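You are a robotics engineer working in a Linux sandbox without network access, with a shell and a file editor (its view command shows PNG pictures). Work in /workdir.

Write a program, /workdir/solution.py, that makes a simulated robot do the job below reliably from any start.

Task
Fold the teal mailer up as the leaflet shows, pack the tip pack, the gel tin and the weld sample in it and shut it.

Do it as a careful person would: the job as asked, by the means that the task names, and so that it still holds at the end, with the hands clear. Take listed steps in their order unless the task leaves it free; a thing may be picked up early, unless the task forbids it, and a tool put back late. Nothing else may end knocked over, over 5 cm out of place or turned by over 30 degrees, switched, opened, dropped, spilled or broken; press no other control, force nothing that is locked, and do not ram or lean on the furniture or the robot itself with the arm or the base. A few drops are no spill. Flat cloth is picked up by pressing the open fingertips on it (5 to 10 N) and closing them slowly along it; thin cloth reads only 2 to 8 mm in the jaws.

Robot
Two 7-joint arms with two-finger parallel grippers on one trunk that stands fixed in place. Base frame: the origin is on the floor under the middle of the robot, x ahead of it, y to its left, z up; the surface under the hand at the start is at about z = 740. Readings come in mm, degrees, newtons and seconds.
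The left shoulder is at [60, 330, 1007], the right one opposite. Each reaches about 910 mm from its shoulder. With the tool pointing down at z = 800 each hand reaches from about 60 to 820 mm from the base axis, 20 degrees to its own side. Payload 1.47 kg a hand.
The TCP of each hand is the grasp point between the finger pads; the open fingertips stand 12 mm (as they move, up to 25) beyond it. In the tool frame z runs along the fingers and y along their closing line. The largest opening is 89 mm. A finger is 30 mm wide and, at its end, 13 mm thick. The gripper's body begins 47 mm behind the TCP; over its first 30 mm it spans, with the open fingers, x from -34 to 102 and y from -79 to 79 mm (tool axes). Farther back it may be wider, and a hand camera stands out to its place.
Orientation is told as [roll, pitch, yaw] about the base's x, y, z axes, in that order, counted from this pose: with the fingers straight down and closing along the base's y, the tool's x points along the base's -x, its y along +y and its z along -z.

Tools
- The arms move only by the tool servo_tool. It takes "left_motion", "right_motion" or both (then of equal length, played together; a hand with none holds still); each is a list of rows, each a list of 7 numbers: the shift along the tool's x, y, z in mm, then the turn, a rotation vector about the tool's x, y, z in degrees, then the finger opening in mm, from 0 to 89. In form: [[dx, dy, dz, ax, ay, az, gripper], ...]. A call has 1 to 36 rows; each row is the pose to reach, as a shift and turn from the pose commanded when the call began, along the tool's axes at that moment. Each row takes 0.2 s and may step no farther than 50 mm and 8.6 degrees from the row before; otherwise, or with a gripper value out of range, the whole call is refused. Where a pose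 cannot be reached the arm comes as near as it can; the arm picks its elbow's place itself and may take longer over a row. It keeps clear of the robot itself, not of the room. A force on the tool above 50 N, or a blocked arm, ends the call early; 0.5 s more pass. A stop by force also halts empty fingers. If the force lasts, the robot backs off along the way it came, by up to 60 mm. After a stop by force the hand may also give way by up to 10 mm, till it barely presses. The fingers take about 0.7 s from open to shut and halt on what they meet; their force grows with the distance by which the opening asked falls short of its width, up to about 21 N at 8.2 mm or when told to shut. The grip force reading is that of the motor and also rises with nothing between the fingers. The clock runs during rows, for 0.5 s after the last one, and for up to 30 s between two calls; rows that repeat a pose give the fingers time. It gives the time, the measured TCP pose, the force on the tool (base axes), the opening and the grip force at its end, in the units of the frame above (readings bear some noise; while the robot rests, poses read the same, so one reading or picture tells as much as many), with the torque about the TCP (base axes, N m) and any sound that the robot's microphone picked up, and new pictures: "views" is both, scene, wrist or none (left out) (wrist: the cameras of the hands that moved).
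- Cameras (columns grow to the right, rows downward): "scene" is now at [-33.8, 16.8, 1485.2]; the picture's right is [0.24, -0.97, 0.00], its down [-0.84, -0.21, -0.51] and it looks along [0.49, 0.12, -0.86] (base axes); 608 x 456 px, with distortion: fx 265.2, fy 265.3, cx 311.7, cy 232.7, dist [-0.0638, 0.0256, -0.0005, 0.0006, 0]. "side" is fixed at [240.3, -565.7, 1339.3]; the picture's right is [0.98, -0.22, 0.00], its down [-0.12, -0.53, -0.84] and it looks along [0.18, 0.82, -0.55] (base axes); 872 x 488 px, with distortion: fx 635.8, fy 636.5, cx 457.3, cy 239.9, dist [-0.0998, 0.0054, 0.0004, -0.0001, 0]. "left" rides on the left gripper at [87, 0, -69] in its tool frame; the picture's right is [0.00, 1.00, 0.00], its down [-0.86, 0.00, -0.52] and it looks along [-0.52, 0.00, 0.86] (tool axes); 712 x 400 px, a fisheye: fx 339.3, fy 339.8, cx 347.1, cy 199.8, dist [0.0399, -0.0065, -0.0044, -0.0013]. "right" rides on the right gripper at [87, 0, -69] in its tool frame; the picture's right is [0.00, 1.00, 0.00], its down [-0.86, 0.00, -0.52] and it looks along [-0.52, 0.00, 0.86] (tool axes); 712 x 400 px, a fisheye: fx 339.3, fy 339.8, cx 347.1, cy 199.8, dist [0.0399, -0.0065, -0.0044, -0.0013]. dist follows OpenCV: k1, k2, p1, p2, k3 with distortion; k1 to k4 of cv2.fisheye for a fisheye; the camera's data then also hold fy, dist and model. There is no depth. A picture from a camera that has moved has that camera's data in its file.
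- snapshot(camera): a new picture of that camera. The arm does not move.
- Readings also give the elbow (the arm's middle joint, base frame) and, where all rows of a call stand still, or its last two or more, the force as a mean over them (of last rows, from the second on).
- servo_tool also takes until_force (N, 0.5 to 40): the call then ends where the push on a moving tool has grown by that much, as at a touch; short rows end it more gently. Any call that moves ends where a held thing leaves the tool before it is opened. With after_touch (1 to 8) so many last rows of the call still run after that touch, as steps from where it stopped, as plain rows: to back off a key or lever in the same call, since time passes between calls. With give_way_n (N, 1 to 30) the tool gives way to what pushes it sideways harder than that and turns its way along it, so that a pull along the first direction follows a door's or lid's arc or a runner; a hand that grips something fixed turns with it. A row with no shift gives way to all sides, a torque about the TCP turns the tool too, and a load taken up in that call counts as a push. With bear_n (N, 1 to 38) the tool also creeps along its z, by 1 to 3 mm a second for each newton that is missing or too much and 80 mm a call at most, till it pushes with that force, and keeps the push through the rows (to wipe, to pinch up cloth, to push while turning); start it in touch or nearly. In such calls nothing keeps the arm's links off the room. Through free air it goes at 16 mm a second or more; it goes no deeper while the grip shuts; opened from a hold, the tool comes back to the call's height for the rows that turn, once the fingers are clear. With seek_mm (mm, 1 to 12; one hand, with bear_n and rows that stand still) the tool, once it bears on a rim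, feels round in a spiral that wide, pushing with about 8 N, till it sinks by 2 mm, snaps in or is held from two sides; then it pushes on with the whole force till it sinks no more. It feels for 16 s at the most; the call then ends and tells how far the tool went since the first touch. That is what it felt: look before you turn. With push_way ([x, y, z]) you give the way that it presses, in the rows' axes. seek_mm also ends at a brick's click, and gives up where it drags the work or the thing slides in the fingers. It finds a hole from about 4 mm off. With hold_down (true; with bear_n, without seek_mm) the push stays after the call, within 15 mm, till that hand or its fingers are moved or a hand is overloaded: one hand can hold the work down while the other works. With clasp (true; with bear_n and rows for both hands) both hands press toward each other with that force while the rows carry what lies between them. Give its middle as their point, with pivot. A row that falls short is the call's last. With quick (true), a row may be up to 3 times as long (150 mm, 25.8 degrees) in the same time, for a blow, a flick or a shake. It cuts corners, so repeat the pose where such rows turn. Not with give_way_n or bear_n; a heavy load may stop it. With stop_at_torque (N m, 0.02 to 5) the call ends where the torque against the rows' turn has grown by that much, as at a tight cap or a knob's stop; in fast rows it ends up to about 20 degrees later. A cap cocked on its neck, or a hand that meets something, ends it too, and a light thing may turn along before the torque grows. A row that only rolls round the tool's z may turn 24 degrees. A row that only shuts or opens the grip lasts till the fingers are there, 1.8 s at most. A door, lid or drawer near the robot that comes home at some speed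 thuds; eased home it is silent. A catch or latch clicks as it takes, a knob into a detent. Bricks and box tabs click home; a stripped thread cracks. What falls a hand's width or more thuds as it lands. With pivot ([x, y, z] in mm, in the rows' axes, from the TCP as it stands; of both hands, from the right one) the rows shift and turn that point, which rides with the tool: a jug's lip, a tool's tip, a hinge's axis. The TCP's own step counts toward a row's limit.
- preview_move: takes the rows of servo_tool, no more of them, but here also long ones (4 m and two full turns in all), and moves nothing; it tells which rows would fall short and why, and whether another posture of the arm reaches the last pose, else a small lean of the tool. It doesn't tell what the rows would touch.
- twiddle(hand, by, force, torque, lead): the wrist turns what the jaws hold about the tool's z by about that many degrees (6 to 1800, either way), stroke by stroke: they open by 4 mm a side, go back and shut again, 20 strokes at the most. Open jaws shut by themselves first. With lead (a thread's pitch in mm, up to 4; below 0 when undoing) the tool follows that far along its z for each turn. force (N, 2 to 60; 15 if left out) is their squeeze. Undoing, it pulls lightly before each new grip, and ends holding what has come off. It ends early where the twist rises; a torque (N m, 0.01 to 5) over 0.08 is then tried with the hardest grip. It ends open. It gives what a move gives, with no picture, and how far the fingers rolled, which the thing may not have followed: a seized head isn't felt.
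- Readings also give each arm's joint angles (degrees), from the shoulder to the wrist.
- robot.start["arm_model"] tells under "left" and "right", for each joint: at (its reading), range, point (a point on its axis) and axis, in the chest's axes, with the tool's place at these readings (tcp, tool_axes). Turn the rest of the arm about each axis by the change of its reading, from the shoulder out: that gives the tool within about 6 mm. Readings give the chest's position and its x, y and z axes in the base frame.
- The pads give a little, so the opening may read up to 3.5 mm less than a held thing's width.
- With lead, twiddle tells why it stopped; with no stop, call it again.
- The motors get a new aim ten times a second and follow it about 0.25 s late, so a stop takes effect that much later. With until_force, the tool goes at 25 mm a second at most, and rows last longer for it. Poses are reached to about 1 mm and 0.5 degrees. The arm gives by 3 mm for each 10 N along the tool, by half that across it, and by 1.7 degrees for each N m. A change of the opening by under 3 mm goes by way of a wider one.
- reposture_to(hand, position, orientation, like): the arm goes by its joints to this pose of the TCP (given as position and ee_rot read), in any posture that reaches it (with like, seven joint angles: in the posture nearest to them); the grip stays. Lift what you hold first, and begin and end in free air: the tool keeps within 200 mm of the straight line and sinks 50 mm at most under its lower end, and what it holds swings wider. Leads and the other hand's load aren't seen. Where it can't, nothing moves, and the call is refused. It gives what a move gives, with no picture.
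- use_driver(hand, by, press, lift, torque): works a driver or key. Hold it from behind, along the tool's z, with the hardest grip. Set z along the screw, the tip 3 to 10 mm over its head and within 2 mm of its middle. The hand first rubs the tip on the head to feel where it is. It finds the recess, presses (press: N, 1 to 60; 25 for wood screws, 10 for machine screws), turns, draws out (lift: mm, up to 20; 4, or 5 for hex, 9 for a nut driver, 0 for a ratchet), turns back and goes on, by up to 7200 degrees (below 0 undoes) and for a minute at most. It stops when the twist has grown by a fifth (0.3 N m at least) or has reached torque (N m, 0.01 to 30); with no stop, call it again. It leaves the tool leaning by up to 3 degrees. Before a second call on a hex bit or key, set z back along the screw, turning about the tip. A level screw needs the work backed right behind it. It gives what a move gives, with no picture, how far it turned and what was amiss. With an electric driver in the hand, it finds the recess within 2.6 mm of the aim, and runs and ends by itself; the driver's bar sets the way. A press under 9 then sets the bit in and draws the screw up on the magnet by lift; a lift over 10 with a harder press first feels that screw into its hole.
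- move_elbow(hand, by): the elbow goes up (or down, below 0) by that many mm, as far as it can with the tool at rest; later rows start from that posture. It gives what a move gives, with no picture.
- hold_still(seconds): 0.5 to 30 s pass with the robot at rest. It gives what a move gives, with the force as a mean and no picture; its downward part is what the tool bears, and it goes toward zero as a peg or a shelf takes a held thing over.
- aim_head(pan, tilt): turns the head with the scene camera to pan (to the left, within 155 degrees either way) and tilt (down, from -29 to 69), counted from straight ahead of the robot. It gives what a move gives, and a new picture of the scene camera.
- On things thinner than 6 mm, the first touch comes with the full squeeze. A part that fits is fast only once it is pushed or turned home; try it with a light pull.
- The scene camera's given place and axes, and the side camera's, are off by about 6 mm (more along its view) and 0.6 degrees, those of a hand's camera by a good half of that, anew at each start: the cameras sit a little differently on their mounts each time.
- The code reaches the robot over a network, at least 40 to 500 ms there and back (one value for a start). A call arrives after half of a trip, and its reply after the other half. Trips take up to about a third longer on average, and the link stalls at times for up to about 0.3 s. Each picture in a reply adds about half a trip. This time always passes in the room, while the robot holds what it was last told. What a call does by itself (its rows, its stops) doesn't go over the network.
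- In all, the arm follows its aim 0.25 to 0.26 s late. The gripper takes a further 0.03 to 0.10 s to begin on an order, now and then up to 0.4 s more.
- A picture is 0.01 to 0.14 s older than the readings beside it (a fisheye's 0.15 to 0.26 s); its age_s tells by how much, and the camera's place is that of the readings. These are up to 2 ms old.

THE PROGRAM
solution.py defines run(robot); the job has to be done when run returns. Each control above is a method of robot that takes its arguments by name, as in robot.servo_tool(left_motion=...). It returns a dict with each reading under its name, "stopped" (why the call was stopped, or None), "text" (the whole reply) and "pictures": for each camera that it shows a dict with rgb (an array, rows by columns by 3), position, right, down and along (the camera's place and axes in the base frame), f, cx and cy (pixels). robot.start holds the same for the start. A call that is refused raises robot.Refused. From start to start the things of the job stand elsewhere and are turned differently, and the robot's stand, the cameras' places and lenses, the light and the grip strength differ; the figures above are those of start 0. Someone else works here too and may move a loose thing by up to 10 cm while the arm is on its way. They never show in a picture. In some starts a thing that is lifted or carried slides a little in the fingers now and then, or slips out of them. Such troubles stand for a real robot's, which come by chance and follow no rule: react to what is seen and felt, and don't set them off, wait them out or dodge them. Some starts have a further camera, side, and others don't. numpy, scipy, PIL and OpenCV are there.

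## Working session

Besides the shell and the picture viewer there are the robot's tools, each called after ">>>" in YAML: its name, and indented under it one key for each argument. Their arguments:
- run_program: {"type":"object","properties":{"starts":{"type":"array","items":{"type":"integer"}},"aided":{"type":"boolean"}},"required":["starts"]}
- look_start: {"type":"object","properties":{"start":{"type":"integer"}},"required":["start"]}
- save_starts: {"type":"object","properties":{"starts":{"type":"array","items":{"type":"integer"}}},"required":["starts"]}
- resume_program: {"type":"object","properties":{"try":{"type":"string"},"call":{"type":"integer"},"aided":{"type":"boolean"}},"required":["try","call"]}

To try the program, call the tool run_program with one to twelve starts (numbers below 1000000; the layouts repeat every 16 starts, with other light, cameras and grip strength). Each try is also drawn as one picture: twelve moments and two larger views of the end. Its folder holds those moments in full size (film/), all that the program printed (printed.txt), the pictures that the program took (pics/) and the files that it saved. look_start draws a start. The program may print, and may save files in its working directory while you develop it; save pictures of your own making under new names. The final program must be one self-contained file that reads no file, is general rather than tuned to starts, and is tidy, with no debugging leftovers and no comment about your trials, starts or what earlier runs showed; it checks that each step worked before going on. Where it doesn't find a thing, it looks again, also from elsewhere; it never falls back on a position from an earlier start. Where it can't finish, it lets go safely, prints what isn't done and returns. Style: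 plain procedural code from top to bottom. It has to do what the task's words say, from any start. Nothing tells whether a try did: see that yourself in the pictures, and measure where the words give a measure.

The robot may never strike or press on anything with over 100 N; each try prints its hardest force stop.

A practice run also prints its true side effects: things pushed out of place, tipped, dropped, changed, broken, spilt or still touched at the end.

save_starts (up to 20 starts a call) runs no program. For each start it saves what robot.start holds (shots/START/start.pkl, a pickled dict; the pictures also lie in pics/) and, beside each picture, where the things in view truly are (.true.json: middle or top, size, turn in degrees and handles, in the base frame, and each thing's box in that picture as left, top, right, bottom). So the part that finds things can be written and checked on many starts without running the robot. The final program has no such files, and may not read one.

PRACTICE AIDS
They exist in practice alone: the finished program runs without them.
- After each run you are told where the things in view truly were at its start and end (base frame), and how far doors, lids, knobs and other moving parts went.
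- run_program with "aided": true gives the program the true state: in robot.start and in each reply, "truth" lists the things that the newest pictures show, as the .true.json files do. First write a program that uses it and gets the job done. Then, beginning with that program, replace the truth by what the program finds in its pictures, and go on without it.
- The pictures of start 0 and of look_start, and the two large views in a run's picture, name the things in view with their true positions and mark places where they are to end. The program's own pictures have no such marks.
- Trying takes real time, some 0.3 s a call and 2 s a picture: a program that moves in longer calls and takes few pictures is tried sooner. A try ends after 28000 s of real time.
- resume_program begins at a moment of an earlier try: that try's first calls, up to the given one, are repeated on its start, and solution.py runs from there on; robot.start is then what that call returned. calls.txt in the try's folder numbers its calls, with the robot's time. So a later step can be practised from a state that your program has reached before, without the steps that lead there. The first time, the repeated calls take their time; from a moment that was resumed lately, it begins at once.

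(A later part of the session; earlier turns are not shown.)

```bash
cd /workdir; cat src/b_vision.py src/d_survey.py src/f_pack.py src/g_run.py
```

```text
# ---------------------------------------------------------------- pictures

POSE = ('x', 'y', 'yaw')


def view_of(camera, picture):
    """A picture with its `teal` map: +1 on the mailer, -1 on wood and cut edges, 0 on greys."""
    rgb = cv2.GaussianBlur(np.float32(picture['rgb']), (0, 0), 0.8)
    red, green = rgb[..., 0], rgb[..., 1]
    hue = (green - red) / (green + red + 16)
    wood = min(np.percentile(hue[red >= np.percentile(red, 70)], 30), -0.06)
    teal = np.clip(hue / 0.12 - 0.3, 0, 1) - np.clip(2.5 * hue / wood - 1, 0, 1)
    return dict(picture, camera=camera, smooth=rgb, teal=np.float32(teal), tint=green - red)


def camera_frame(view, mount=None):
    mount = now['mount'][view['camera']] if mount is None else mount
    axes = np.column_stack([view['right'], view['down'], view['along']])
    return view['position'] + axes @ mount[:3], axes @ Rotation.from_rotvec(mount[3:], degrees=True).as_matrix()


def project(view, points, mount=None):
    """Pixels of base-frame points; those outside the lens's field land far off the picture."""
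    eye, axes = camera_frame(view, mount)
    x, y, z = np.moveaxis((points - eye) @ axes, -1, 0)
    k = view['dist']
    radius = np.hypot(x, y) + 1e-9
    off_axis = np.arctan2(radius, z)
    if view['model'] == 'fisheye':
        scale = off_axis * np.polyval([k[3], k[2], k[1], k[0], 1], off_axis ** 2) / radius
        a, b = x * scale, y * scale
    else:
        x, y = x / np.maximum(z, 1), y / np.maximum(z, 1)
        r2 = x * x + y * y
        scale = np.polyval([k[4], k[1], k[0], 1], r2)
        a = x * scale + 2 * k[2] * x * y + k[3] * (r2 + 2 * x * x)
        b = y * scale + 2 * k[3] * x * y + k[2] * (r2 + 2 * y * y)
    pixels = np.stack([view['f'] * a + view['cx'], view['fy'] * b + view['cy']], -1)
    return np.where(off_axis[..., None] < 1.15, pixels, -999.)


def sample(image, pixels):
    return cv2.remap(image, np.float32(pixels), None, cv2.INTER_LINEAR)


def seen_edges(view, edges, mount=None):
    """Pixels of the edges of the faces that the camera sees, and outward normals in the picture."""
    places, outward, normals = edges
    facing = np.sign(np.sum((view['position'] - places) * normals, -1, keepdims=True))
    places = places + normals * facing * CARD / 2
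    pixels, beyond, along = project(view, np.array([places, places + outward, places + np.cross(outward, normals)]), mount)
    across = (along - pixels)[..., ::-1] * [1, -1]
    across *= np.sign(np.sum(across * (beyond - pixels), -1, keepdims=True))
    return pixels, across / (np.linalg.norm(across, axis=-1, keepdims=True) + 1e-9)


def edge_hits(views, state):
    """For each edge sample, how clearly the views show teal just inside it and brown just outside."""
    edges, hits = folded_edges(state), 0
    for view in views:
        pixels, across = seen_edges(view, edges)
        teal = sample(view['teal'], pixels[:, None] + np.array([-2., -4.5, 2., 4.5])[:, None] * across[:, None])
        hits = hits + np.mean(np.clip(teal[:, :2], 0, 1) * np.clip(-teal[:, 2:], 0, 1), 1)
    return hits


def nearest_edges(view, edges, reach):
    """The samples that have a teal-to-brown edge within reach, those edges' pixels and their normals."""
    pixels, across = seen_edges(view, edges)
    steps = np.arange(-reach - 3., reach + 4)
    lines = pixels[:, None] + steps[:, None] * across[:, None]
    teal, tint = sample(view['teal'], lines), sample(view['tint'], lines)
    drop = tint[:, :-1] - tint[:, 1:]
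    is_edge = ((teal[:, :-5] > 0.5) & (teal[:, 5:] < -0.5)
               & (drop[:, 2:-2] >= drop[:, 1:-3]) & (drop[:, 2:-2] > drop[:, 3:-1]))
    found = np.flatnonzero(is_edge.any(1))
    window = np.argmin(np.where(is_edge[found], abs(steps[2:-3] + 0.5), 99), 1)[:, None] + np.arange(5)
    weights = np.maximum(drop[found[:, None], window], 1e-3)
    offset = np.sum(weights * (steps[window] + 0.5), 1) / weights.sum(1)
    return found, pixels[found] + offset[:, None] * across[found], across[found]


def refine(views, state, free, reaches=(10, 6, 4, 3), cameras=()):
    """Fit the free values of the state, and the mount errors of the given cameras, to the edges seen."""
    state, prior = dict(state), np.array([state[name] for name in free] + [0.] * 6 * len(cameras))
    stiffness = np.array([0.3 if name in POSE else 0.15 for name in free] + [.5, .5, .5, 4, 4, 4] * len(cameras))
    for reach in reaches:
        edges = folded_edges(state)
        matches = [nearest_edges(view, edges, reach) for view in views]

        def misfit(values):
            edges = folded_edges({**state, **dict(zip(free, values))})
            mounts = dict(zip(cameras, values[len(free):].reshape(-1, 6)))
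            errors = []
            for view, (found, pixels, across) in zip(views, matches):
                placed = seen_edges(view, [part[found] for part in edges], mounts.get(view['camera']))[0]
                errors.append(np.sum((placed - pixels) * across, 1))
            errors = np.concatenate(errors)
            return np.r_[errors / np.sqrt(1 + abs(errors) * 5 / reach + (errors * 2 / reach) ** 2), (values - prior) * stiffness]

        guess = np.concatenate([[state[name] for name in free], *(now['mount'][camera] for camera in cameras)])
        values = least_squares(misfit, guess, max_nfev=8).x
        state.update(zip(free, values))
        now['mount'].update(zip(cameras, values[len(free):].reshape(-1, 6)))
    return state


def search_pose(views, state, span, spin):
    """The pose within span mm and spin degrees of the state's at which its outline fits best."""
    places, outward, _ = (part[::4] for part in folded_edges(state))
    middle = np.array([state['x'], state['y'], 0])
    grid = np.arange(-span, span + 1., 10)
    shifts = np.stack(np.meshgrid(grid, grid, [0]), -1).reshape(-1, 1, 3)
    best = (-1, state)
    for angle in np.arange(-spin, spin + 1., 5):
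        inner, outer = ((places + d * outward - middle) @ turn(UP, angle).T + middle + shifts for d in (-9, 9))
        score = sum(np.sum(np.clip(sample(view['teal'], project(view, inner)), 0, 1)
                           * np.clip(-sample(view['teal'], project(view, outer)), 0, 1), 1) for view in views)
        dx, dy, _ = shifts[score.argmax(), 0]
        if score.max() > best[0]:
            best = (score.max(), dict(state, x=state['x'] + dx, y=state['y'] + dy, yaw=wrap(state['yaw'] + angle)))
    return best[1]


def look(*folds):
    """Update the mailer's pose, and measure the given folds, with both hands' cameras."""
    now['mailer'] = refine(take_views(*HANDS), now['mailer'], POSE + folds)


# ---------------------------------------------------------------- survey and placing

CELL = 3.
CELLS = np.stack(np.meshgrid(np.arange(120., 900, CELL), np.arange(-480., 780, CELL), [0.]), -1)[:, :, 0]
MID_BENCH = (abs(CELLS[..., 0] - 450) < 200) & (abs(CELLS[..., 1] - 100) < 380)
BLANK_MIDDLE = np.array([0., 30., 0.])


def take_views(*cameras):
    wait(0.5)
    return [view_of(camera, now['robot'].snapshot(camera=camera)['pictures'][camera]) for camera in cameras]


def from_above(view, layer, height=0.):
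    """A layer of the view, laid onto the grid of cells at this height over the bench."""
    return sample(view[layer], project(view, CELLS + (now['bench'] + height) * UP))


def find_blank(views):
    """The flat blank's state, searched for around the largest teal patch on the bench."""
    teal = np.uint8(sum(from_above(view, 'teal') for view in views) > 0.7)
    count, labels, stats, _ = cv2.connectedComponentsWithStats(cv2.erode(teal, np.ones((9, 9))))
    require(count > 1, 'the mailer is not to be seen')
    x, y, _ = CELLS[labels == 1 + stats[1:, cv2.CC_STAT_AREA].argmax()].mean(0)
    state = search_pose(views, dict.fromkeys(PANELS, 0.) | {'x': x, 'y': y, 'yaw': 0.}, 100, 180)
    return refine(views, state, POSE, (16, 10, 6))


def feel_bench():
    """Measure the bench's height by touching the blank."""
    middle = to_base(BLANK_MIDDLE)
    hover('left', Pose(middle + 70 * UP, upright(0), 0))
    require(nudge('left', (0, 0, -90), step=2.5, until_force=4), 'the bench is not to be felt')
    now['bench'] = measured('left').tcp[2] - tip_reach(0) - CARD
    nudge('left', (0, 0, 60))


def survey():
    """Find the blank, and learn from it how the cameras sit on their mounts."""
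    views = take_views('scene', *HANDS)
    now['mailer'] = find_blank(views)
    feel_bench()
    for hand, s in SIDE.items():
        for heading, place in ((0, (20, -60 * s, 130)), (0, (70, -110 * s, 250)), (100 * s, (0, -80 * s, 250))):
            hover(hand, Pose(to_base(BLANK_MIDDLE) + place, turn((1, 0, 0), 20 * s) @ upright(heading), 89))
            views += take_views(hand)
        park(hand)
    now['mailer'] = refine(views, now['mailer'], POSE, (16, 10, 6, 4, 3), ('scene', *HANDS))


def unlike_wood(view, height=0.):
    """For each cell, how far its colour is from the bench's: 0 for bare wood, about 1 for grey."""
    rgb = from_above(view, 'smooth', height) + 6
    colour = np.log(rgb[..., [0, 2]] / rgb[..., [1]])
    wood = np.median(colour[MID_BENCH & (from_above(view, 'teal', height) < -0.3)], 0)
    return np.linalg.norm(colour - wood, axis=-1) / np.linalg.norm(wood)


def choose_work_place():
    """The blank's pose that suits both arms and leaves room around it on the bench."""
    view = take_views('scene')[0]
    free = cv2.medianBlur(np.uint8((unlike_wood(view) < 0.4) | (from_above(view, 'teal') > 0.3)), 7)
    room = CELL * (cv2.distanceTransform(free, cv2.DIST_L2, 5) - cv2.distanceTransform(1 - free, cv2.DIST_L2, 5))
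    needed = np.vstack([EDGE_PLACE, [(u, v, 0) for u in (-270, -240, 240) for v in (-40, 0, 40)]])

    def cost(place):
        points = needed @ turn(UP, place['yaw']).T + [place['x'], place['y'], 0]
        clearance = sample(room, ((points - CELLS[0, 0]) / CELL)[None, :, :2]).min()
        cramped = 325 - np.hypot(*([place['x'], place['y']] - shoulder('left')[:2]))
        return 5 * max(0, 22 - clearance) + 3 * max(0, cramped) + np.hypot(place['x'] - 380, place['y'] - 245)

    return min(({'x': x, 'y': y, 'yaw': bearing([x, y, 0] - shoulder('left')) - 92}
                for x in np.arange(350., 460, 5) for y in np.arange(180., 300, 5)), key=cost)


def drag_pose(hand, shift, angle, height):
    spun = turn(UP, angle)
    axes = spun @ turn((1, 0, 0), 12 * SIDE[hand]) @ upright(0)
    tips = to_base(BLANK_MIDDLE) + shift + spun @ [0, -100 * SIDE[hand], CARD + 1.3 + height]
    return Pose(tips - tip_reach(0) * axes[:, 2], axes, 0)


def drag(shift, angle):
    """Slide and turn the flat blank under the fingertips of both hands, which it follows with some lag."""
    def at(hand, t, height):
        return drag_pose(hand, shift * (1.3 * t - 0.15), angle * 1.4 * (t - 0.5), height)

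    play({hand: [at(hand, 0, 40)] for hand in HANDS})
    play({hand: [at(hand, 0, 3)] for hand in HANDS}, step=10)
    play({hand: [at(hand, 0, 0)] for hand in HANDS}, step=3)
    for t in (0, 1 / 3, 2 / 3):
        for hand in HANDS:
            bear(hand, 6)
        goals = {hand: [at(hand, t + 1 / 3, (now[hand].tcp - at(hand, t, 0).tcp)[2])] for hand in HANDS}
        for _ in range(4):
            if not play(goals, step=2, spin=1.2, until_force=12):
                break
    play({hand: [shifted(now[hand], 20 * UP), shifted(now[hand], 150 * UP)] for hand in HANDS})
    x, y, _ = to_base(BLANK_MIDDLE) + shift - turn(UP, angle) @ box_axes() @ BLANK_MIDDLE
    now['mailer'].update(x=x, y=y, yaw=wrap(now['mailer']['yaw'] + angle))


def place_blank():
    """Drag the blank to the work place. It is brought near before it is turned far."""
    goal = now['work place'] = choose_work_place()
    middle = [goal['x'], goal['y'], now['bench']] + turn(UP, goal['yaw']) @ BLANK_MIDDLE
    for hand in HANDS:
        hover(hand, drag_pose(hand, 0, 0, 150))
    for _ in range(20):
        look()
        shift, angle = middle - to_base(BLANK_MIDDLE), wrap(goal['yaw'] - now['mailer']['yaw'])
        distance = np.linalg.norm(shift)
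        if distance < 16 and abs(angle) < 5:
            return
        drag(shift * min(1, 70 / distance), np.clip(angle, -32, 32) if distance < 70 else 0)
    raise Failed('the blank does not follow the fingers')


# ---------------------------------------------------------------- packing

Item = namedtuple('Item', 'length width height held grasp_height place')
ITEMS = {'tip pack': Item(70, 40, 17, 40, 3, -44),
         'gel tin': Item(47, 47, 18, 47, 3, 43),
         'weld sample': Item(60, 36, 19, 4, 7, -2)}


def find_item(name, views):
    pass


def grasp_pose(name, found, height, opening):
    """The right hand over the item, closing across its width. It leans back if the item lies far out."""
    item, middle = ITEMS[name], np.array([*found[:2], now['bench']])
    reach = middle - shoulder('right')
    arm, lean = bearing(reach), np.clip((np.hypot(*reach[:2]) - 665) / 4.3, 0, 15)
    heading = arm + 90 if item.length == item.width else arm - 20 + (found[2] - arm + 20) % 180
    axes = turn(np.cross(reach, UP), lean) @ upright(heading)
    tips = middle + UP * (item.grasp_height + height + abs(axes[2, 0]) * 13 + abs(axes[2, 1]) * opening / 2)
    return Pose(tips - tip_reach(item.held) * axes[:, 2], axes, opening)


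def holds(name):
    require(abs(gap('right') - ITEMS[name].held + 1) < 3.5, f'the {name} is not in the fingers')


def pick(name):
    opening = ITEMS[name].held + 26
    found = find_item(name, take_views('scene', 'right'))
    hover('right', grasp_pose(name, found, 110, opening), 180)
    for _ in range(4):
        before, found = found, find_item(name, take_views('right'))
        travel('right', grasp_pose(name, found, 70, opening))
        if np.hypot(*(found - before)[:2]) < 3:
            break
    move('right', grasp_pose(name, found, 30, opening))
    require(not move('right', grasp_pose(name, found, 0, opening), step=5, until_force=6), f'a finger met the {name}')
    grip('right', ITEMS[name].held, 0, 0)
    now['carrying'] = True
    holds(name)
    nudge('right', 85 * UP, step=20)
    holds(name)


def pack(name):
    """Lay an item on the base. The hand comes in from the right, in front of the lid's wing."""
    item = ITEMS[name]
    lean = -12 * np.sign(item.place) * (abs(item.place) > 20)

    def over_place(height):
        pose = tips_at((item.place, -1, CARD + item.grasp_height + height), leaning(lean, -4, FRONT), item.held)
        return pose._replace(opening=0)

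    pick(name)
    travel('right', tips_at((250, -10, 90), leaning(0, 0, FRONT)))
    holds(name)
    look()
    travel('right', over_place(85))
    look()
    holds(name)
    move('right', over_place(2 + 0.4 * abs(lean)), step=5, until_force=5)
    grip('right', item.held + 7, item.held + 7)
    now['carrying'] = False
    move('right', now['right']._replace(tcp=now['right'].tcp - 95 * now['right'].axes[:, 2]), step=20)
    move('right', tips_at((0, -20, 130), leaning(0, -10, FRONT), 89))
    look()
    move('right', tips_at((250, -20, 130), leaning(0, -10, FRONT), 89))


# ---------------------------------------------------------------- shutting

def fold_wing(hand):
    """Sweep a wing of the standing lid round to the front and pinch it against the lid."""
    s, other, wing = SIDE[hand], OTHER[hand], f'{hand} lid wing'
    axes = leaning(45 * s, 0, outward(hand))

    def pad(u, v, opening=58):
        """The front pad at v from the lid."""
        return pad_at((s * u, on_panel('lid', 0, 158)[1] + 1 + v, 108), axes, opening, FRONT, -15)

    def push(angle):
        cos, sin = np.cos(np.radians(angle)), np.sin(np.radians(angle))
        radius, thickness = np.interp(angle, [60, 100], [42, 40]), np.interp(angle, [0, 45, 89, 91], [13, 7, 7, 0])
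        return pad(82 + radius * cos + 1.4 * sin, thickness - radius * sin + 1.4 * cos)

    hover(other, shifted(wall_pinch(other, -12, 130, 30), 70 * outward(other) + 15 * FRONT))
    hover(hand, shifted(pad(152, 24), 40 * UP), 220)
    look('back wall', 'lid', wing)
    pinch_wall(other, -12)
    look('back wall', 'lid')
    move(hand, pad(152, 22), pad(124, 20))
    move(hand, *(push(angle) for angle in range(10, 121, 10)))
    move(hand, pad(54, -30, 45), pad(52, -22, 28), pad(52, -14, 16), pad(52, -12, 14), pad(52, -12, 14))
    wait(2)
    move(hand, pad(52, -22, 30), pad(56, -34, 50), pad(70, -44, 62), pad(95, -44, 62), shifted(pad(150, -44, 62), 40 * UP), step=20)
    leave_wall(other)
    now['mailer'][wing] = 94
    look(wing, 'back wall', 'lid')
    stands(wing, 86)


LID_HINGE = np.array([0, 53.5, 59.3])


def on_lid(u, slope, short=0.):
    """A point of the lid, `short` from the tuck flap's crease, with the lid open by `slope`."""
    return polar(LID_HINGE, FRONT, slope, 99.6 - short) + [u, 0, 0]


def back_stop(v, height=30):
    """The left hand's open fingers as a stop behind the back wall, their front at v."""
    axes = leaning(-28, 35, -FRONT)
    front = min((box_axes().T @ axes @ [x, y, 0])[1] for x in (-15, 15) for y in (-48, 48))
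    return tips_at((-15, v - front, height), axes, 89)


def crease_tuck():
    """Take the tuck flap at its corner and bend it to the front."""
    slope = 180 - now['mailer']['back wall'] - now['mailer']['lid'] - 2

    def holding(bend, opening=0, back=0):
        axes = turn(box_axes()[:, 0], 90 - slope + bend) @ leaning(45, 0, (-1, 0, 0))
        pose = tips_at(polar(on_lid(42, slope), FRONT, slope - bend, 29), axes, opening)
        return pose._replace(tcp=pose.tcp - back * axes[:, 2])

    first = now['mailer']['tuck flap']
    hover('right', holding(first, 40, 80))
    move('right', holding(first, 40), step=15)
    move('right', *(holding(first, opening) for opening in (15, 0, 0, 0)))
    require(1.2 < gap('right') < 7, 'the tuck flap is not in the fingers')
    move('right', *(holding(bend) for bend in np.linspace(first, 90, 19)))
    wait(2)
    move('right', *(holding(bend) for bend in (80, 70, 60, 52)), holding(52, 15), holding(52, 30), holding(52, 30), holding(52, 30, 80))
    now['mailer']['tuck flap'] = 50


def rolled(roll):
    return turn(box_axes()[:, 0], roll) @ leaning(15, 0, (-1, 0, 0))


def astride(slope, bend, roll, clear=CARD / 2):
    """The front finger on the tuck flap and the rear one on the lid, so that both angles are held."""
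    front = polar(on_lid(15, slope), FRONT, slope - bend, np.interp(slope, [15, 60, 80], [21, 27, 31]))
    front = polar(front, FRONT, slope - bend + 90, clear)
    across, normal = polar(0, -FRONT, roll, 1), polar(0, FRONT, slope + 90, 1)
    if slope - bend > roll - 5:
        opening = (on_lid(15, slope) - front) @ across + 5
    else:
        opening = ((LID_HINGE - front) @ normal + CARD / 2) / (across @ normal)
    return tips_at(front + across * opening / 2, rolled(roll), opening, (-15, 0, 0))


def rear_finger(slope, short, roll, opening):
    return pad_at(polar(on_lid(15, slope, short), FRONT, slope + 90, CARD / 2), rolled(roll), opening, -FRONT, -15)


def shut_lid():
    """Crease the tuck flap, steer it in behind the front wall and press the lid down."""
    hover('right', tips_at((170, -20, 200), leaning(25, 0, FRONT), 89))
    hover('left', shifted(back_stop(110, 110), (-60, 0, 0)), 260, 45)
    look('back wall', 'lid', 'tuck flap')
    move('left', back_stop(95, 90), back_stop(70))
    move('left', back_stop(55), step=8)
    look('back wall', 'lid', 'tuck flap')
    if now['mailer']['tuck flap'] < 42:
        crease_tuck()
    hover('right', shifted(astride(89, 50, -5, 10), 60 * UP))
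    look('back wall', 'lid', 'tuck flap')
    stands('tuck flap', 35)
    move('right', astride(89, 50, -5, 10), step=15)
    move('right', *(astride(*stage) for stage in (
        (89, 55, -5), (86, 70, -5), (83, 82, -8), (80, 92, -10), (74, 100, -10), (66, 105, -7),
        (57, 108, -2), (46, 109, 5), (35, 109, 11), (25, 108, 16), (15, 106, 21))), step=8)
    move('right', *(rear_finger(*stage) for stage in (
        (14, 32, 15, 38), (13, 32, 7, 48), (12, 31, 0, 58), (11, 30, 0, 70), (6, 25, 0, 70), (2, 25, 0, 70))), step=4)
    bear('right', 8)
    wait(2)
    nudge('right', 20 * UP, step=5)
    nudge('right', 120 * UP)
    nudge('left', (-10, 25, 20), (-100, 40, 120))
    now['mailer'].update({'back wall': 90, 'lid': 90, 'tuck flap': 88})
    look('lid')
    stands('lid', 84)


# ---------------------------------------------------------------- the job

def let_go():
    """Set down what is carried, open the fingers a little and draw low hands back along their fingers."""
    for hand in HANDS:
        now[hand] = measured(hand)
        if hand == 'right' and now.pop('carrying', False) and gap(hand) > 2:
            nudge(hand, -(now[hand].tcp[2] - now['bench']) * UP, step=5, until_force=4)
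        if now[hand].tcp[2] < now['bench'] + 280:
            grip(hand, *[min(89, gap(hand) + 12)] * 2)
            try:
                move(hand, now[hand]._replace(tcp=now[hand].tcp - 60 * now[hand].axes[:, 2]), step=15)
            except Failed:
                pass


def achieve(step, *arguments):
    """Do a step from the parked hands. If it fails, let go, see how things stand and try again."""
    for attempts_left in (2, 1, 0):
        try:
            park(*HANDS)
            return step(*arguments)
        except Failed as trouble:
            print(f'{step.__name__}: {trouble}')
            let_go()
            if not attempts_left:
                raise
            park(*HANDS)
            look_afresh()


def run(robot):
    now.update(robot=robot, reply=robot.start, clicks=0, bench=740., arms=robot.start['arm_model'],
               mailer=dict.fromkeys(POSE, 0.), mount={camera: np.zeros(6) for camera in ('scene', *HANDS)})
    for hand in HANDS:
        now[hand] = Pose(None, None, min(89., gap(hand)))
        now[hand] = measured(hand)
    try:
        achieve(survey)
        achieve(place_blank)
        achieve(raise_front)
        achieve(fold_front)
        achieve(fold_back)
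        achieve(fold_ears, 'right')
        achieve(fold_ears, 'left')
        achieve(square_walls)
        achieve(fold_side, 'left')
        achieve(fold_side, 'right')
        for name in ITEMS:
            achieve(pack, name)
        achieve(fold_wing, 'right')
        achieve(fold_wing, 'left')
        achieve(shut_lid)
        park(*HANDS)
        print('The mailer is folded, packed and shut.')
    except Failed as trouble:
        print(f'Not done: {trouble}.')
```

```bash
cd /workdir; cat dev/p.py dev/aid.py; cat rs mk lg lg2 ed.py vv.py; grep -n "def lock\|def side\|def .*wall" dev/s1.py dev/s2.py dev/lib.py
```

```text
# ======== development patch
import pickle, sys, time, builtins
np.set_printoptions(precision=1, suppress=True, linewidth=220)
_LOG = open('log.txt', 'w', buffering=1)
def _say(*a): _LOG.write(' '.join(str(x) for x in a) + '\n')
def print(*a): _say('PRINT', *a); builtins.print(*a)
_D = {'truth': {}, 'seen': {}, 'n': 0, 't0': time.time()}
def _truth(reply):
    for t in reply.get('truth') or []: _D['truth'][t['name']] = t
def _true_state():
    T = _D['truth']
    if 'teal mailer' not in T: return None
    m = T['teal mailer']; k = 51.5 * (1 - np.cos(np.radians(m['tilt'])))
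    return {n: T.get('teal mailer ' + n, {}).get('now', 0.) for n in PANELS} | dict(x=m['centre'][0] + np.sin(np.radians(m['yaw'])) * k, y=m['centre'][1] - np.cos(np.radians(m['yaw'])) * k, yaw=m['yaw'], base=m['tilt'])
def _changes():
    s = _true_state() or {}; out = []
    for k, v in s.items():
        if abs(v - _D['seen'].get(k, 0)) > 1.2: _D['seen'][k] = v; out.append('%s:%d' % (k, round(v)))
    return ', '.join(out)
_note = note
def note(reply): _truth(reply); return _note(reply)
def _caller():
    f = sys._getframe(2); names = []
    while f and f.f_code.co_name != 'run':
        if f.f_code.co_name not in ('move', 'play', 'wrapped', '<lambda>', 'nudge', 'grip', '_play', 'both', 'repeat'): names.append(f.f_code.co_name)
        f = f.f_back
    return '<'.join(names[:2])
_play = play
def play(ways, *a, **k):
    try: return _play(ways, *a, **k)
    finally:
        r = now['reply']; extra = ' | '.join(l for l in r['text'].split('\n') if not l.startswith(('clock', 'left_', 'right_', 'chest', 'head')) and 'joints allow' not in l and l.strip())
        for h in ways:
            p = measured(h); q = np.round(r[h + '_joint angles']).astype(int); tip = p.tcp + p.axes[:, 2] * tip_reach(p.opening)
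            lim = np.array(now['arms'][h]['range']); near = min((q - lim[:, 0]).min(), (lim[:, 1] - q).min()) < 6
            _say('%.0f' % r['clock'], _caller(), h[0], np.round(to_box(tip)).astype(int), 'F', np.round(force_on(h)).astype(int), 'g', gap(h), 'e%.1f' % np.linalg.norm(p.tcp - now[h].tcp), _changes(), ('LIM %s' % q) if near else '', extra[:200])
_hover = hover
def hover(hand, *a, **k):
    _hover(hand, *a, **k); _say('  posture', hand, np.round(now['reply'][hand + '_joint angles']).astype(int))
def take_views(*cameras):
    wait(.5); pics = {}
    for c in cameras:
        r = now['robot'].snapshot(camera=c); _truth(r); pics[c] = r['pictures'][c]
    _D['n'] += 1; name = 'v%04d_%s' % (now['reply']['clock'], _caller().replace('<', '-'))
    pickle.dump(dict(pics={c: dict(p, rgb=cv2.imencode('.png', p['rgb'])[1]) for c, p in pics.items()}, true=_true_state(), truth=_D['truth'], belief=dict(now['mailer']), mount=now['mount'], bench=now['bench'],
                     hands={h: tuple(measured(h)) for h in HANDS}, args=_D.get('args')), open(name + '.pkl', 'wb'))
    return [view_of(c, p) for c, p in pics.items()]
def _error():
    t, m = _true_state(), now['mailer']
    return '' if t is None else 'err %s %s' % (np.array([m['x'] - t['x'], m['y'] - t['y'], wrap(m['yaw'] - t['yaw'])]), {n: round(m[n] - t[n]) for n in PANELS if abs(m[n] - t[n]) > 6})
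def _checkpoint(name):
    wait(.5); keep = {k: tuple(v) if k in HANDS else v for k, v in now.items() if k not in ('robot', 'reply', 'views')}
    pickle.dump(dict(keep, clock=now['reply']['clock'], truth=_D['truth']), open('cp_%s.pkl' % name, 'wb')); _say('== checkpoint', name, now['reply']['clock'], 'real %.0f' % (time.time() - _D['t0']), _error())
def _stage(f):
    def wrapped(*a):
        name = '_'.join([f.__name__] + [str(x).replace(' ', '') for x in a])
        if _D.get('done'): return
        if 'RESUME' in globals() and not _D.get('resumed'):
            if name == RESUME[0]:
                import base64; d = pickle.loads(base64.b64decode(RESUME[1])); _D['truth'] = d.pop('truth'); now.update(d); _D['resumed'] = True
                for h in HANDS: now[h] = Pose(*now[h])
            return
        f(*a); _checkpoint(name)
        if name == globals().get('UNTIL'): _D['done'] = True
    return wrapped
_achieve = achieve
def achieve(step, *a):
    def f(*a): _achieve(step, *a)
    f.__name__ = step.__name__; _stage(f)(*a)
_choose = choose_work_place
def choose_work_place():
    g = _choose(); _say('GOAL', {k: round(float(v)) for k, v in g.items()}); return g
def look(*folds):
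    _D['args'] = folds; take_views(*HANDS); t = _true_state()
    now['mailer'].update({k: float(t[k]) for k in POSE + folds})
def find_item(name, views):
    t = _D['truth'][name]; return np.array([*t['centre'][:2], t['yaw']], float)
_park = park
def park(*hands):
    _park(*hands)
    if len(hands) == 2: take_views('scene', *HANDS)
def look_afresh():
    take_views('scene', *HANDS); now['mailer'].update({k: float(v) for k, v in _true_state().items()})
_stands = stands
def stands(fold, least, most=180):
    if now['mailer'][fold] < least: _say('WARN', fold, now['mailer'][fold], least)
    _stands(fold, least - 10, most)
#!/usr/bin/env python3
# rs RUN STAGE : append the checkpoint to solution.py and tell the call to resume from
import sys,glob,pickle,base64,re
d=sorted(glob.glob('/workdir/runs/%03d_*'%int(sys.argv[1])))[0]; raw=open(f'{d}/cp_{sys.argv[2]}.pkl','rb').read(); t=pickle.loads(raw)['clock']
c=[(abs(float(l.split()[1])-t),int(l.split()[0])) for l in open(d+'/calls.txt') if 'hold_still' in l]
open('/workdir/solution.py','a').write('\nRESUME = (%r, %r)\n'%(sys.argv[2],base64.b64encode(raw).decode()))
print('try',d.split('/')[-1],'call',min(c))
#!/bin/bash
cd /workdir; cat src/*.py "${@/#/dev/}" > solution.py; python3 -m py_compile solution.py
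#!/bin/bash
d=$(ls -d /workdir/runs/* | tail -${1:-1}); for x in $d; do echo "== $x"; sed -e "s/'//g; s/right /R /g; s/left /L /g; s/ wall//g; s/front/fr/g; s/back/bk/g; s/\[\[/[/; s/\.0\([],]\)/\1/g; s/: /:/g; s/  */ /g" $x/log.txt | cut -c1-${W:-260}; done
#!/bin/bash
# lg2 RUN START FROM [TO] : compact log of one try between checkpoints
d=$(ls -d /workdir/runs/$(printf %03d $1)_start$2); sed -n "/${3:-.}/,/${4:-zzzz}/p" $d/log.txt | grep -v "hover<hover\|travel<hover .*[0-9] *$\|settle<" | sed -e "s/'//g; s/right /R /g; s/left /L /g; s/ wall//g; s/front/fr/g; s/back/bk/g; s/<achieve//; s/: /:/g; s/  */ /g; s/\[ /[/g; s/the force on the tool//; s/; the commanded.*//" | cut -c1-${W:-170}
import glob
def sub(*pairs):
    for a,b in zip(pairs[::2],pairs[1::2]):
        hits=[f for f in sorted(glob.glob('/workdir/src/*.py')) if a in open(f).read()]
        assert len(hits)==1,(a,hits); s=open(hits[0]).read(); assert s.count(a)==1,(a,s.count(a)); open(hits[0],'w').write(s.replace(a,b))
def func(name,new):
    import re
    for f in sorted(glob.glob('/workdir/src/*.py')):
        s=open(f).read(); m=re.search(r'^def %s\(.*?(?=^\S|\Z)'%name,s,re.S|re.M)
        if m:
            e=re.compile(r'^\S',re.M).search(s,s.index('\n',m.start())+1); e=e.start() if e else len(s)
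            open(f,'w').write(s[:m.start()]+(new.strip('\n')+'\n\n\n' if new.strip() else '')+s[e:]); return
    raise KeyError(name)
import pickle,glob,time,sys,os
exec(''.join(open(f).read() for f in sorted(glob.glob('/workdir/src/*.py'))))
np.set_printoptions(precision=1,suppress=True,linewidth=200)
def loadv(f,mount=None):
    d=pickle.load(open(f,'rb')); now['bench']=d['bench']; now['mount']=mount or d['mount']; now['mailer']=dict(d['belief'])
    for h in HANDS: now[h]=Pose(*d['hands'][h])
    d['views']=[view_of(c,dict(p,rgb=cv2.imdecode(p['rgb'],1))) for c,p in d['pics'].items()]; return d
def rundir(r,s): return glob.glob('/workdir/runs/%03d_start%d'%(r,s))[0]
def cp(r,s,name): return pickle.load(open(rundir(r,s)+'/cp_%s.pkl'%name,'rb'))
def draw(view,state,k=1.):
    im=cv2.resize(view['rgb'][:,:,::-1],None,fx=k,fy=k,interpolation=cv2.INTER_CUBIC); px=seen_edges(view,folded_edges(state))[0]; hit=edge_hits([view],state)
    for p,h in zip(px,hit):
        if abs(p).max()<900: cv2.circle(im,tuple(int(x) for x in (p+.5)*k),1,(0,255,255) if h>.3 else (255,0,255),-1)
    return im
def grid(ims,cols,out='/workdir/tmp/a.png'):
    ims=[cv2.cvtColor(i,cv2.COLOR_GRAY2BGR) if i.ndim==2 else i for i in ims]
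    h=max(i.shape[0] for i in ims); w=max(i.shape[1] for i in ims); ims=[cv2.copyMakeBorder(i,0,h-i.shape[0],0,w-i.shape[1],0) for i in ims]
    while len(ims)%cols: ims.append(ims[0]*0)
    cv2.imwrite(out,np.vstack([np.hstack(ims[i:i+cols]) for i in range(0,len(ims),cols)]))
def label(im,t): im=np.ascontiguousarray(im); cv2.putText(im,str(t),(4,14),0,.45,(255,255,0),1); return im
def mapim(a): return np.ascontiguousarray(np.swapaxes(a,0,1)[::-1,::-1])
dev/s1.py:81:def side_of(h): return 1 if h == 'right' else -1
dev/s1.py:118:def side_wall(h):
dev/s1.py:143:def side_over(h):
dev/s1.py:173:def side_r(robot):
dev/s1.py:177:def side_l(robot): side_wall('left')
dev/s2.py:24:def hold_wall(h, lean=-12):
dev/s2.py:27:def leave_wall(h):
```

```bash
cd /workdir; sed -n 100,189p dev/s1.py; ./lg2 62 48 "checkpoint square_walls" "PRINT" | tail -45
```

```text
    return touch((s * (90 + r * np.cos(a)), e * (52.5 - r * np.sin(a)), z), R, (-s * np.sin(a), -e * np.cos(a), 0))
def ear(h, e, a0, top, R, z, wait):
    s = side_of(h); P = lambda al: ear_pose(s, e, al, R(al), z); p = P(a0)
    travel(h, (p[0] + S['M'] @ [35 * s, 0, 30], p[1], 0), 100); move(**{h: p}); log('by ear', h)
    move(**{h: [P(al) for al in np.arange(a0 + 10, top + 1, 10)]}); log('ear', h)
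    if wait: note(S['robot'].hold_still(seconds=wait))
    move(**{h: [P(al) for al in np.arange(top, 94, -10.)] + [P(min(top, 95))]}); move(**{h: [shift(h, (25 * s, 0, 0)), shift(h, (70 * s, -10, 60))]}); log('free', h)
def ears(h):
    s = side_of(h); hold_base(other(h)); R = leaning((38 * s, 0), (s, 0, 0))
    hover(h, at((180 * s, 70, 100), R, 0), 10)
    ear(h, 1, -30, 80, lambda al: R, 22, 0)
    R = leaning((25 * s, -22 if s > 0 else -20), facing(h))
    hover(h, at((180 * s, 0, 120), R, 0), 0 if h == 'left' else 35)
    ear(h, 1, 17, 147, lambda al: R, 18, 5)
    ear(h, -1, -23, 147, lambda al: leaning((s * np.interp(al, [20, 90], [30, 15]), 0), facing(h)), 16, 5); angles('ears', (h,)); frame()
def ears_r(robot): ears('right'); lift('left', 150)
def ears_l(robot):
    move(left=shift('left', (-120, 0, 0))); ears('left')
def side_wall(h):
    s = side_of(h); n = np.array([s, 0, 0.]); g = 40; v = -10; h0 = np.array([93.2 * s, v, 0])
    Rl = lambda lean: leaning((lean * s, 0), FRONT)
    outer = lambda p, lean, g: at(p, Rl(lean), g, pad(Rl(lean), g, n))
    R = Rl(6); A = pad(R, g, n); e = polar(h0, n, 0, 131)
    travel(h, outer(e + UP * 50, 6, g), 100); move(**{h: outer(e + UP * 4, 6, g)}, step=20); settle(h)
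    move(**{h: shift(h, (0, 0, -4))}, step=2); bear(h, 3, 1.2); st('table', h, A)
    for i in range(10):
        f = force(h) @ n
        if f > 4.5: break
        move(**{h: shift(h, -n * (8 if i == 0 else 2))}, step=2); st('in', h, A)
    c = S['M'].T @ (S[h][0] + R @ (A + [0, 0, tipoff(g)]) - S['O']); r = (c - h0) @ n - 60; c0 = c - n * r
    for a in (0, 33):
        move(**{h: [outer(polar(c0, n, th, r), 6 + th / 6, g) for th in np.arange(a + 3, a + 34, 3.)]}); log('lifted', h)
    note(S['robot'].hold_still(seconds=2))
    move(**{h: [outer(polar(c0, n, 62, r + 8), 17, g), outer(polar(c0, n, 45, r + 14), 18, g), outer(polar(c0, n, 25, r + 14), 20, g), outer((222 * s, v, 8), 20, g)]}, step=10); log('released', h); snap(h)
    move(**{h: [outer((u * s, v, z), 20, g) for u, z in ((203, 8), (192, 20), (182, 31), (172, 37), (166, 39))]}, step=8); log('scooped', h)
    move(**{h: [outer((166 * s, v, 39), 20, x) for x in (30, 20, 10, 3)] + [(None, None, 0)] * 3}); log('grasped', h)
    held = lambda th, lean, g=0: outer(polar(polar(h0 + UP * 1.35, n, th, 58), n, 90 - lean, 33) + n * 1.4, lean, g)
    move(**{h: [held(th, np.interp(th, [10, 90], [20, 5])) for th in np.arange(10, 51, 5.)]}); log('half', h)
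    move(**{h: [held(th, np.interp(th, [10, 90], [20, 5])) for th in np.arange(55, 96, 5.)]}); log('up', h)
    note(S['robot'].hold_still(seconds=4)); snap(h)
    if S['truth']['teal mailer ' + h + ' outer wall']['now'] < 40: raise Abort()
    move(**{h: [held(th, np.interp(th, [50, 90], [15, 5])) for th in np.arange(90, 54, -5.)] + [(None, None, 16)] * 3}); log('opened', h)
    move(**{h: [shift(h, (13 * s, 0, 50)), shift(h, (55 * s, 0, 50))]}); log('off', h); snap(h)
def side_over(h):
    s = side_of(h); n = np.array([s, 0, 0.]); v = -10
    Rl = lambda lean: leaning((lean * s, 0), FRONT)
    outer = lambda p, lean, g: at(p, Rl(lean), g, pad(Rl(lean), g, n))
    inner = lambda p, lean, g: at(p, Rl(lean), g, pad(Rl(lean), g, -n))
    move(**{h: [inner((190 * s, v, 125), 15, 10), inner((185 * s, v, 76), 15, 10), inner((150 * s, v, 74), 20, 30), inner((125 * s, v, 78), 20, 40), inner((101 * s, v, 80), 20, 50)]}, step=15); log('upright', h)
    for u, z in ((85, 77), (75, 70), (68, 62)):
        move(**{h: inner((u * s, v, z), 20, 55)}, step=4); log('break', h)
    move(**{h: inner((55 * s, v, 62), 20, 55)}, step=6); log('over', h)
    move(**{h: [outer((u * s, v, z), lean, g) for u, z, lean, g in ((97, 45, 20, 47), (97, 39, 12, 43), (98, 35, 3, 38), (100, 30, -7, 31))]}, step=5, astep=3); log('down', h)
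    move(**{h: [outer((99 * s, v, 29), -8, x) for x in (25, 19, 13, 7, 7)]}); log('pinch', h)
    move(**{h: [at((90 * s, v, 30), Rl(0), 4)] * 2}, astep=3); log('shut', h)
    for i in range(3):
        move(**{h: shift(h, (0, 0, -4))}, step=2); log('tug', h)
        if 'click' in S['r']['text'] or force(h)[2] > 25: break
    move(**{h: [(None, None, 25)] * 3 + [at((90 * s, v, 75), Rl(0), 25), at((90 * s, v, 75), Rl(6), 0)] + [(None, None, 0)] * 2}); log('off', h)
    move(**{h: at((90 * s, v, 63), Rl(6), 0)}, step=5); bear(h, 10); log('top', h)
    move(**{h: at((90 * s, v, 110), Rl(6), 30)}); angles('side', (h,)); frame()
def hold_side(h):
    s = side_of(h); R = leaning((0, 0), FRONT); P = lambda z, g: at((89.7 * s, -30, z), R, g)
    move(**{h: [P(80, 30), P(32, 30)]}, step=15); move(**{h: [P(32, 15), P(32, 0), P(32, 0), P(32, 0)]}); bear(h, 5); log('hold', h)
def restore(robot):
    h = 'left'; s = side_of(h); hold_flap('right'); angles('held', (h,)); frame()
    R = leaning((15 * s, 0), facing(h)); P = lambda v, z: touch((60 * s, v, z), R, (0, 1, 0))
    travel(h, P(-75, 90), 110); move(**{h: P(-70, 42)}); move(**{h: P(-49, 42)}, step=8); log('front', h); note(robot.hold_still(seconds=3)); move(**{h: P(-70, 42)}, step=8); log('free', h)
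    R = leaning((10 * s, 0), facing(h)); P = lambda v, z: touch((40 * s, v, z), R, (0, -1, 0))
    move(**{h: [shift(h, (0, 0, 100)), P(-60, 290), P(125, 290), P(115, 200)]}); angles('behind', ('right', 'side'))
    move(**{h: P(33, 200)}, step=15); log('back', h); note(robot.hold_still(seconds=3)); move(**{h: P(100, 200)}, step=15); log('free', h)
    move(**{h: [P(100, 290), shift(h, (150 * s, 0, 90)), shift(h, (150 * s, -110, 40))]})
    hover(h, at((210 * s, -10, 130), leaning((6 * s, 0), FRONT), 40), 0); angles('restored', (h,)); frame()
def side_r(robot):
    hold_side('left'); hover('right', at((210, -10, 130), leaning((6, 0), FRONT), 40), 25); angles('held', ('right',)); frame(); side_wall('right')
def over_r(robot): side_over('right')

def side_l(robot): side_wall('left')
def over_l(robot): side_over('left')
def probe(robot):
    h = 'left'; s = -1; R = leaning((8 * s, 0), FRONT)
    def top(f):
        move(left=at((90 * s, -5, 75), R, 0)); move(left=at((90 * s, -5, 63), R, 0), step=5)
        for x in f: bear(h, x); log('top', h)
        move(left=at((90 * s, -5, 85), R, 0)); log('off', h)
    R2 = leaning((20 * s, 0), facing(h)); P = lambda v, z: touch((60 * s, v, z), R2, (0, 1, 0))
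    top((8, 16))
    move(left=[P(-40, 90), P(-68, 90), P(-68, 42)]); move(left=P(-49, 42), step=8); log('front', h); move(left=[P(-68, 42), P(-68, 90)], step=15); log('free', h)
    top((8, 16))
    move(left=at((-90, 10, 120), leaning((-15, 0), FRONT), 89)); angles('end', ('left',))
== checkpoint square_walls 627.7 real 973 err [0. 0. 0.] {}
 posture L [17 -26 -30 120 -13 84 82]
 posture R [-115 28 146 119 -15 85 126]
 posture R [-27 18 84 130 -10 33 147]
 posture L [3 -9 -18 136 2 56 142]
654 press_on<fold_side r [133 -5 78] F [0 0 0] g 49.6 e1.4 bk:82 
658 press_on<fold_side r [132 -5 14] F [0 1 0] g 49.6 e1.2 
659 press_on<fold_side r [131 -5 8] F [3 0 8] g 50.3 e4.1 
660 bear<press_on r [131 -5 8] F [4 -1 14] g 50.9 e7.7 
661 bear<press_on r [130 -4 8] F [8 0 25] g 51.5 e11.4 
664 catch_edge<raise_side l [-204 -11 52] F [0 0 0] g 39.9 e0.9 
667 catch_edge<raise_side l [-204 -11 6] F [-1 2 0] g 39.9 e1.5 
671 catch_edge<raise_side l [-203 -9 3] F [-1 -1 2] g 39.9 e1.9 
672 catch_edge<raise_side l [-196 -9 3] F [-2 -1 4] g 40.3 e2.5 
673 catch_edge<raise_side l [-196 -9 3] F [-7 0 3] g 41.3 e4.5 
678 raise_side<fold_side l [-162 -10 62] F [-4 0 6] g 40.8 e5.4 L top:10, L inner:54 
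684 raise_side<fold_side l [-205 -11 16] F [0 0 0] g 39.9 e1.9 L top:1, L inner:27 
686 raise_side<fold_side l [-149 -11 46] F [-3 0 1] g 40.3 e1.5 L outer:8, L top:11, L inner:51 
688 raise_side<fold_side l [-167 -10 39] F [0 1 0] g 3.0 e0.6 
693 raise_side<fold_side l [-95 -11 95] F [-4 -3 8] g 3.0 e3.6 L fr ear:90, L bk ear:90, L outer:90, L top:-2, L inner:-2 
698 raise_side<fold_side l [-136 -11 82] F [-2 0 4] g 3.0 e2.3 L fr ear:84, L bk ear:82, L outer:54, L top:4, L inner:21 
699 raise_side<fold_side l [-136 -11 81] F [0 0 0] g 15.8 e1.4 L inner:17 
700 raise_side<fold_side l [-191 -11 131] F [1 0 0] g 15.8 e1.6 fr:86, L top:3, L inner:16 
705 lock_side<fold_side l [-125 -11 72] F [0 -1 0] g 49.8 e0.7 L fr ear:89, L bk ear:89, L outer:87, L inner:18 
709 lock_side<fold_side l [-82 -11 53] F [-1 1 3] g 56.0 e1.7 L bk ear:90, L outer:90, L top:44, L inner:45, y:236 
712 lock_side<fold_side l [-83 -11 28] F [1 -1 3] g 31.1 e1.6 L top:67, L inner:85 LIM [-8 -6 13 158 -12 26 175] 
714 lock_side<fold_side l [-92 -11 28] F [4 -1 4] g 12.5 e1.0 L top:63, L inner:117 LIM [-17 -6 21 157 -11 26 173] 
716 lock_side<fold_side l [-91 -11 29] F [2 -2 -2] g 9.2 e1.7 L top:60, L inner:120 
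717 lock_side<fold_side l [-91 -11 28] F [1 -2 5] g 9.2 e2.7 
718 lock_side<fold_side l [-91 -11 28] F [3 -7 16] g 9.2 e6.4 
719 lock_side<fold_side l [-91 -10 27] F [3 -8 20] g 9.2 e8.8 L top:61, L inner:118 
721 lock_side<fold_side l [-91 -9 26] F [3 1 0] g 25.8 e8.8 L outer:89, L top:57, L inner:109, x:377 
723 lock_side<fold_side l [-90 -10 75] F [0 1 0] g 0.1 e0.1 L fr ear:83, L bk ear:82, L outer:52, L top:35, L inner:70 
724 lock_side<fold_side l [-91 -11 63] F [0 0 1] g 0.1 e1.0 L outer:51, L top:38, L inner:80 
725 bear<lock_side l [-91 -11 62] F [0 0 5] g 0.1 e2.9 L bk ear:81 
726 bear<lock_side l [-91 -10 62] F [0 -5 12] g 0.1 e4.6 
727 lock_side<fold_side l [-100 -11 143] F [0 0 0] g 59.9 e0.7 L top:35, L inner:70 
730 lift_off<fold_side r [134 -7 149] F [-1 0 -1] g 58.2 e1.5 
PRINT fold_side:the tab of the L did not click
```

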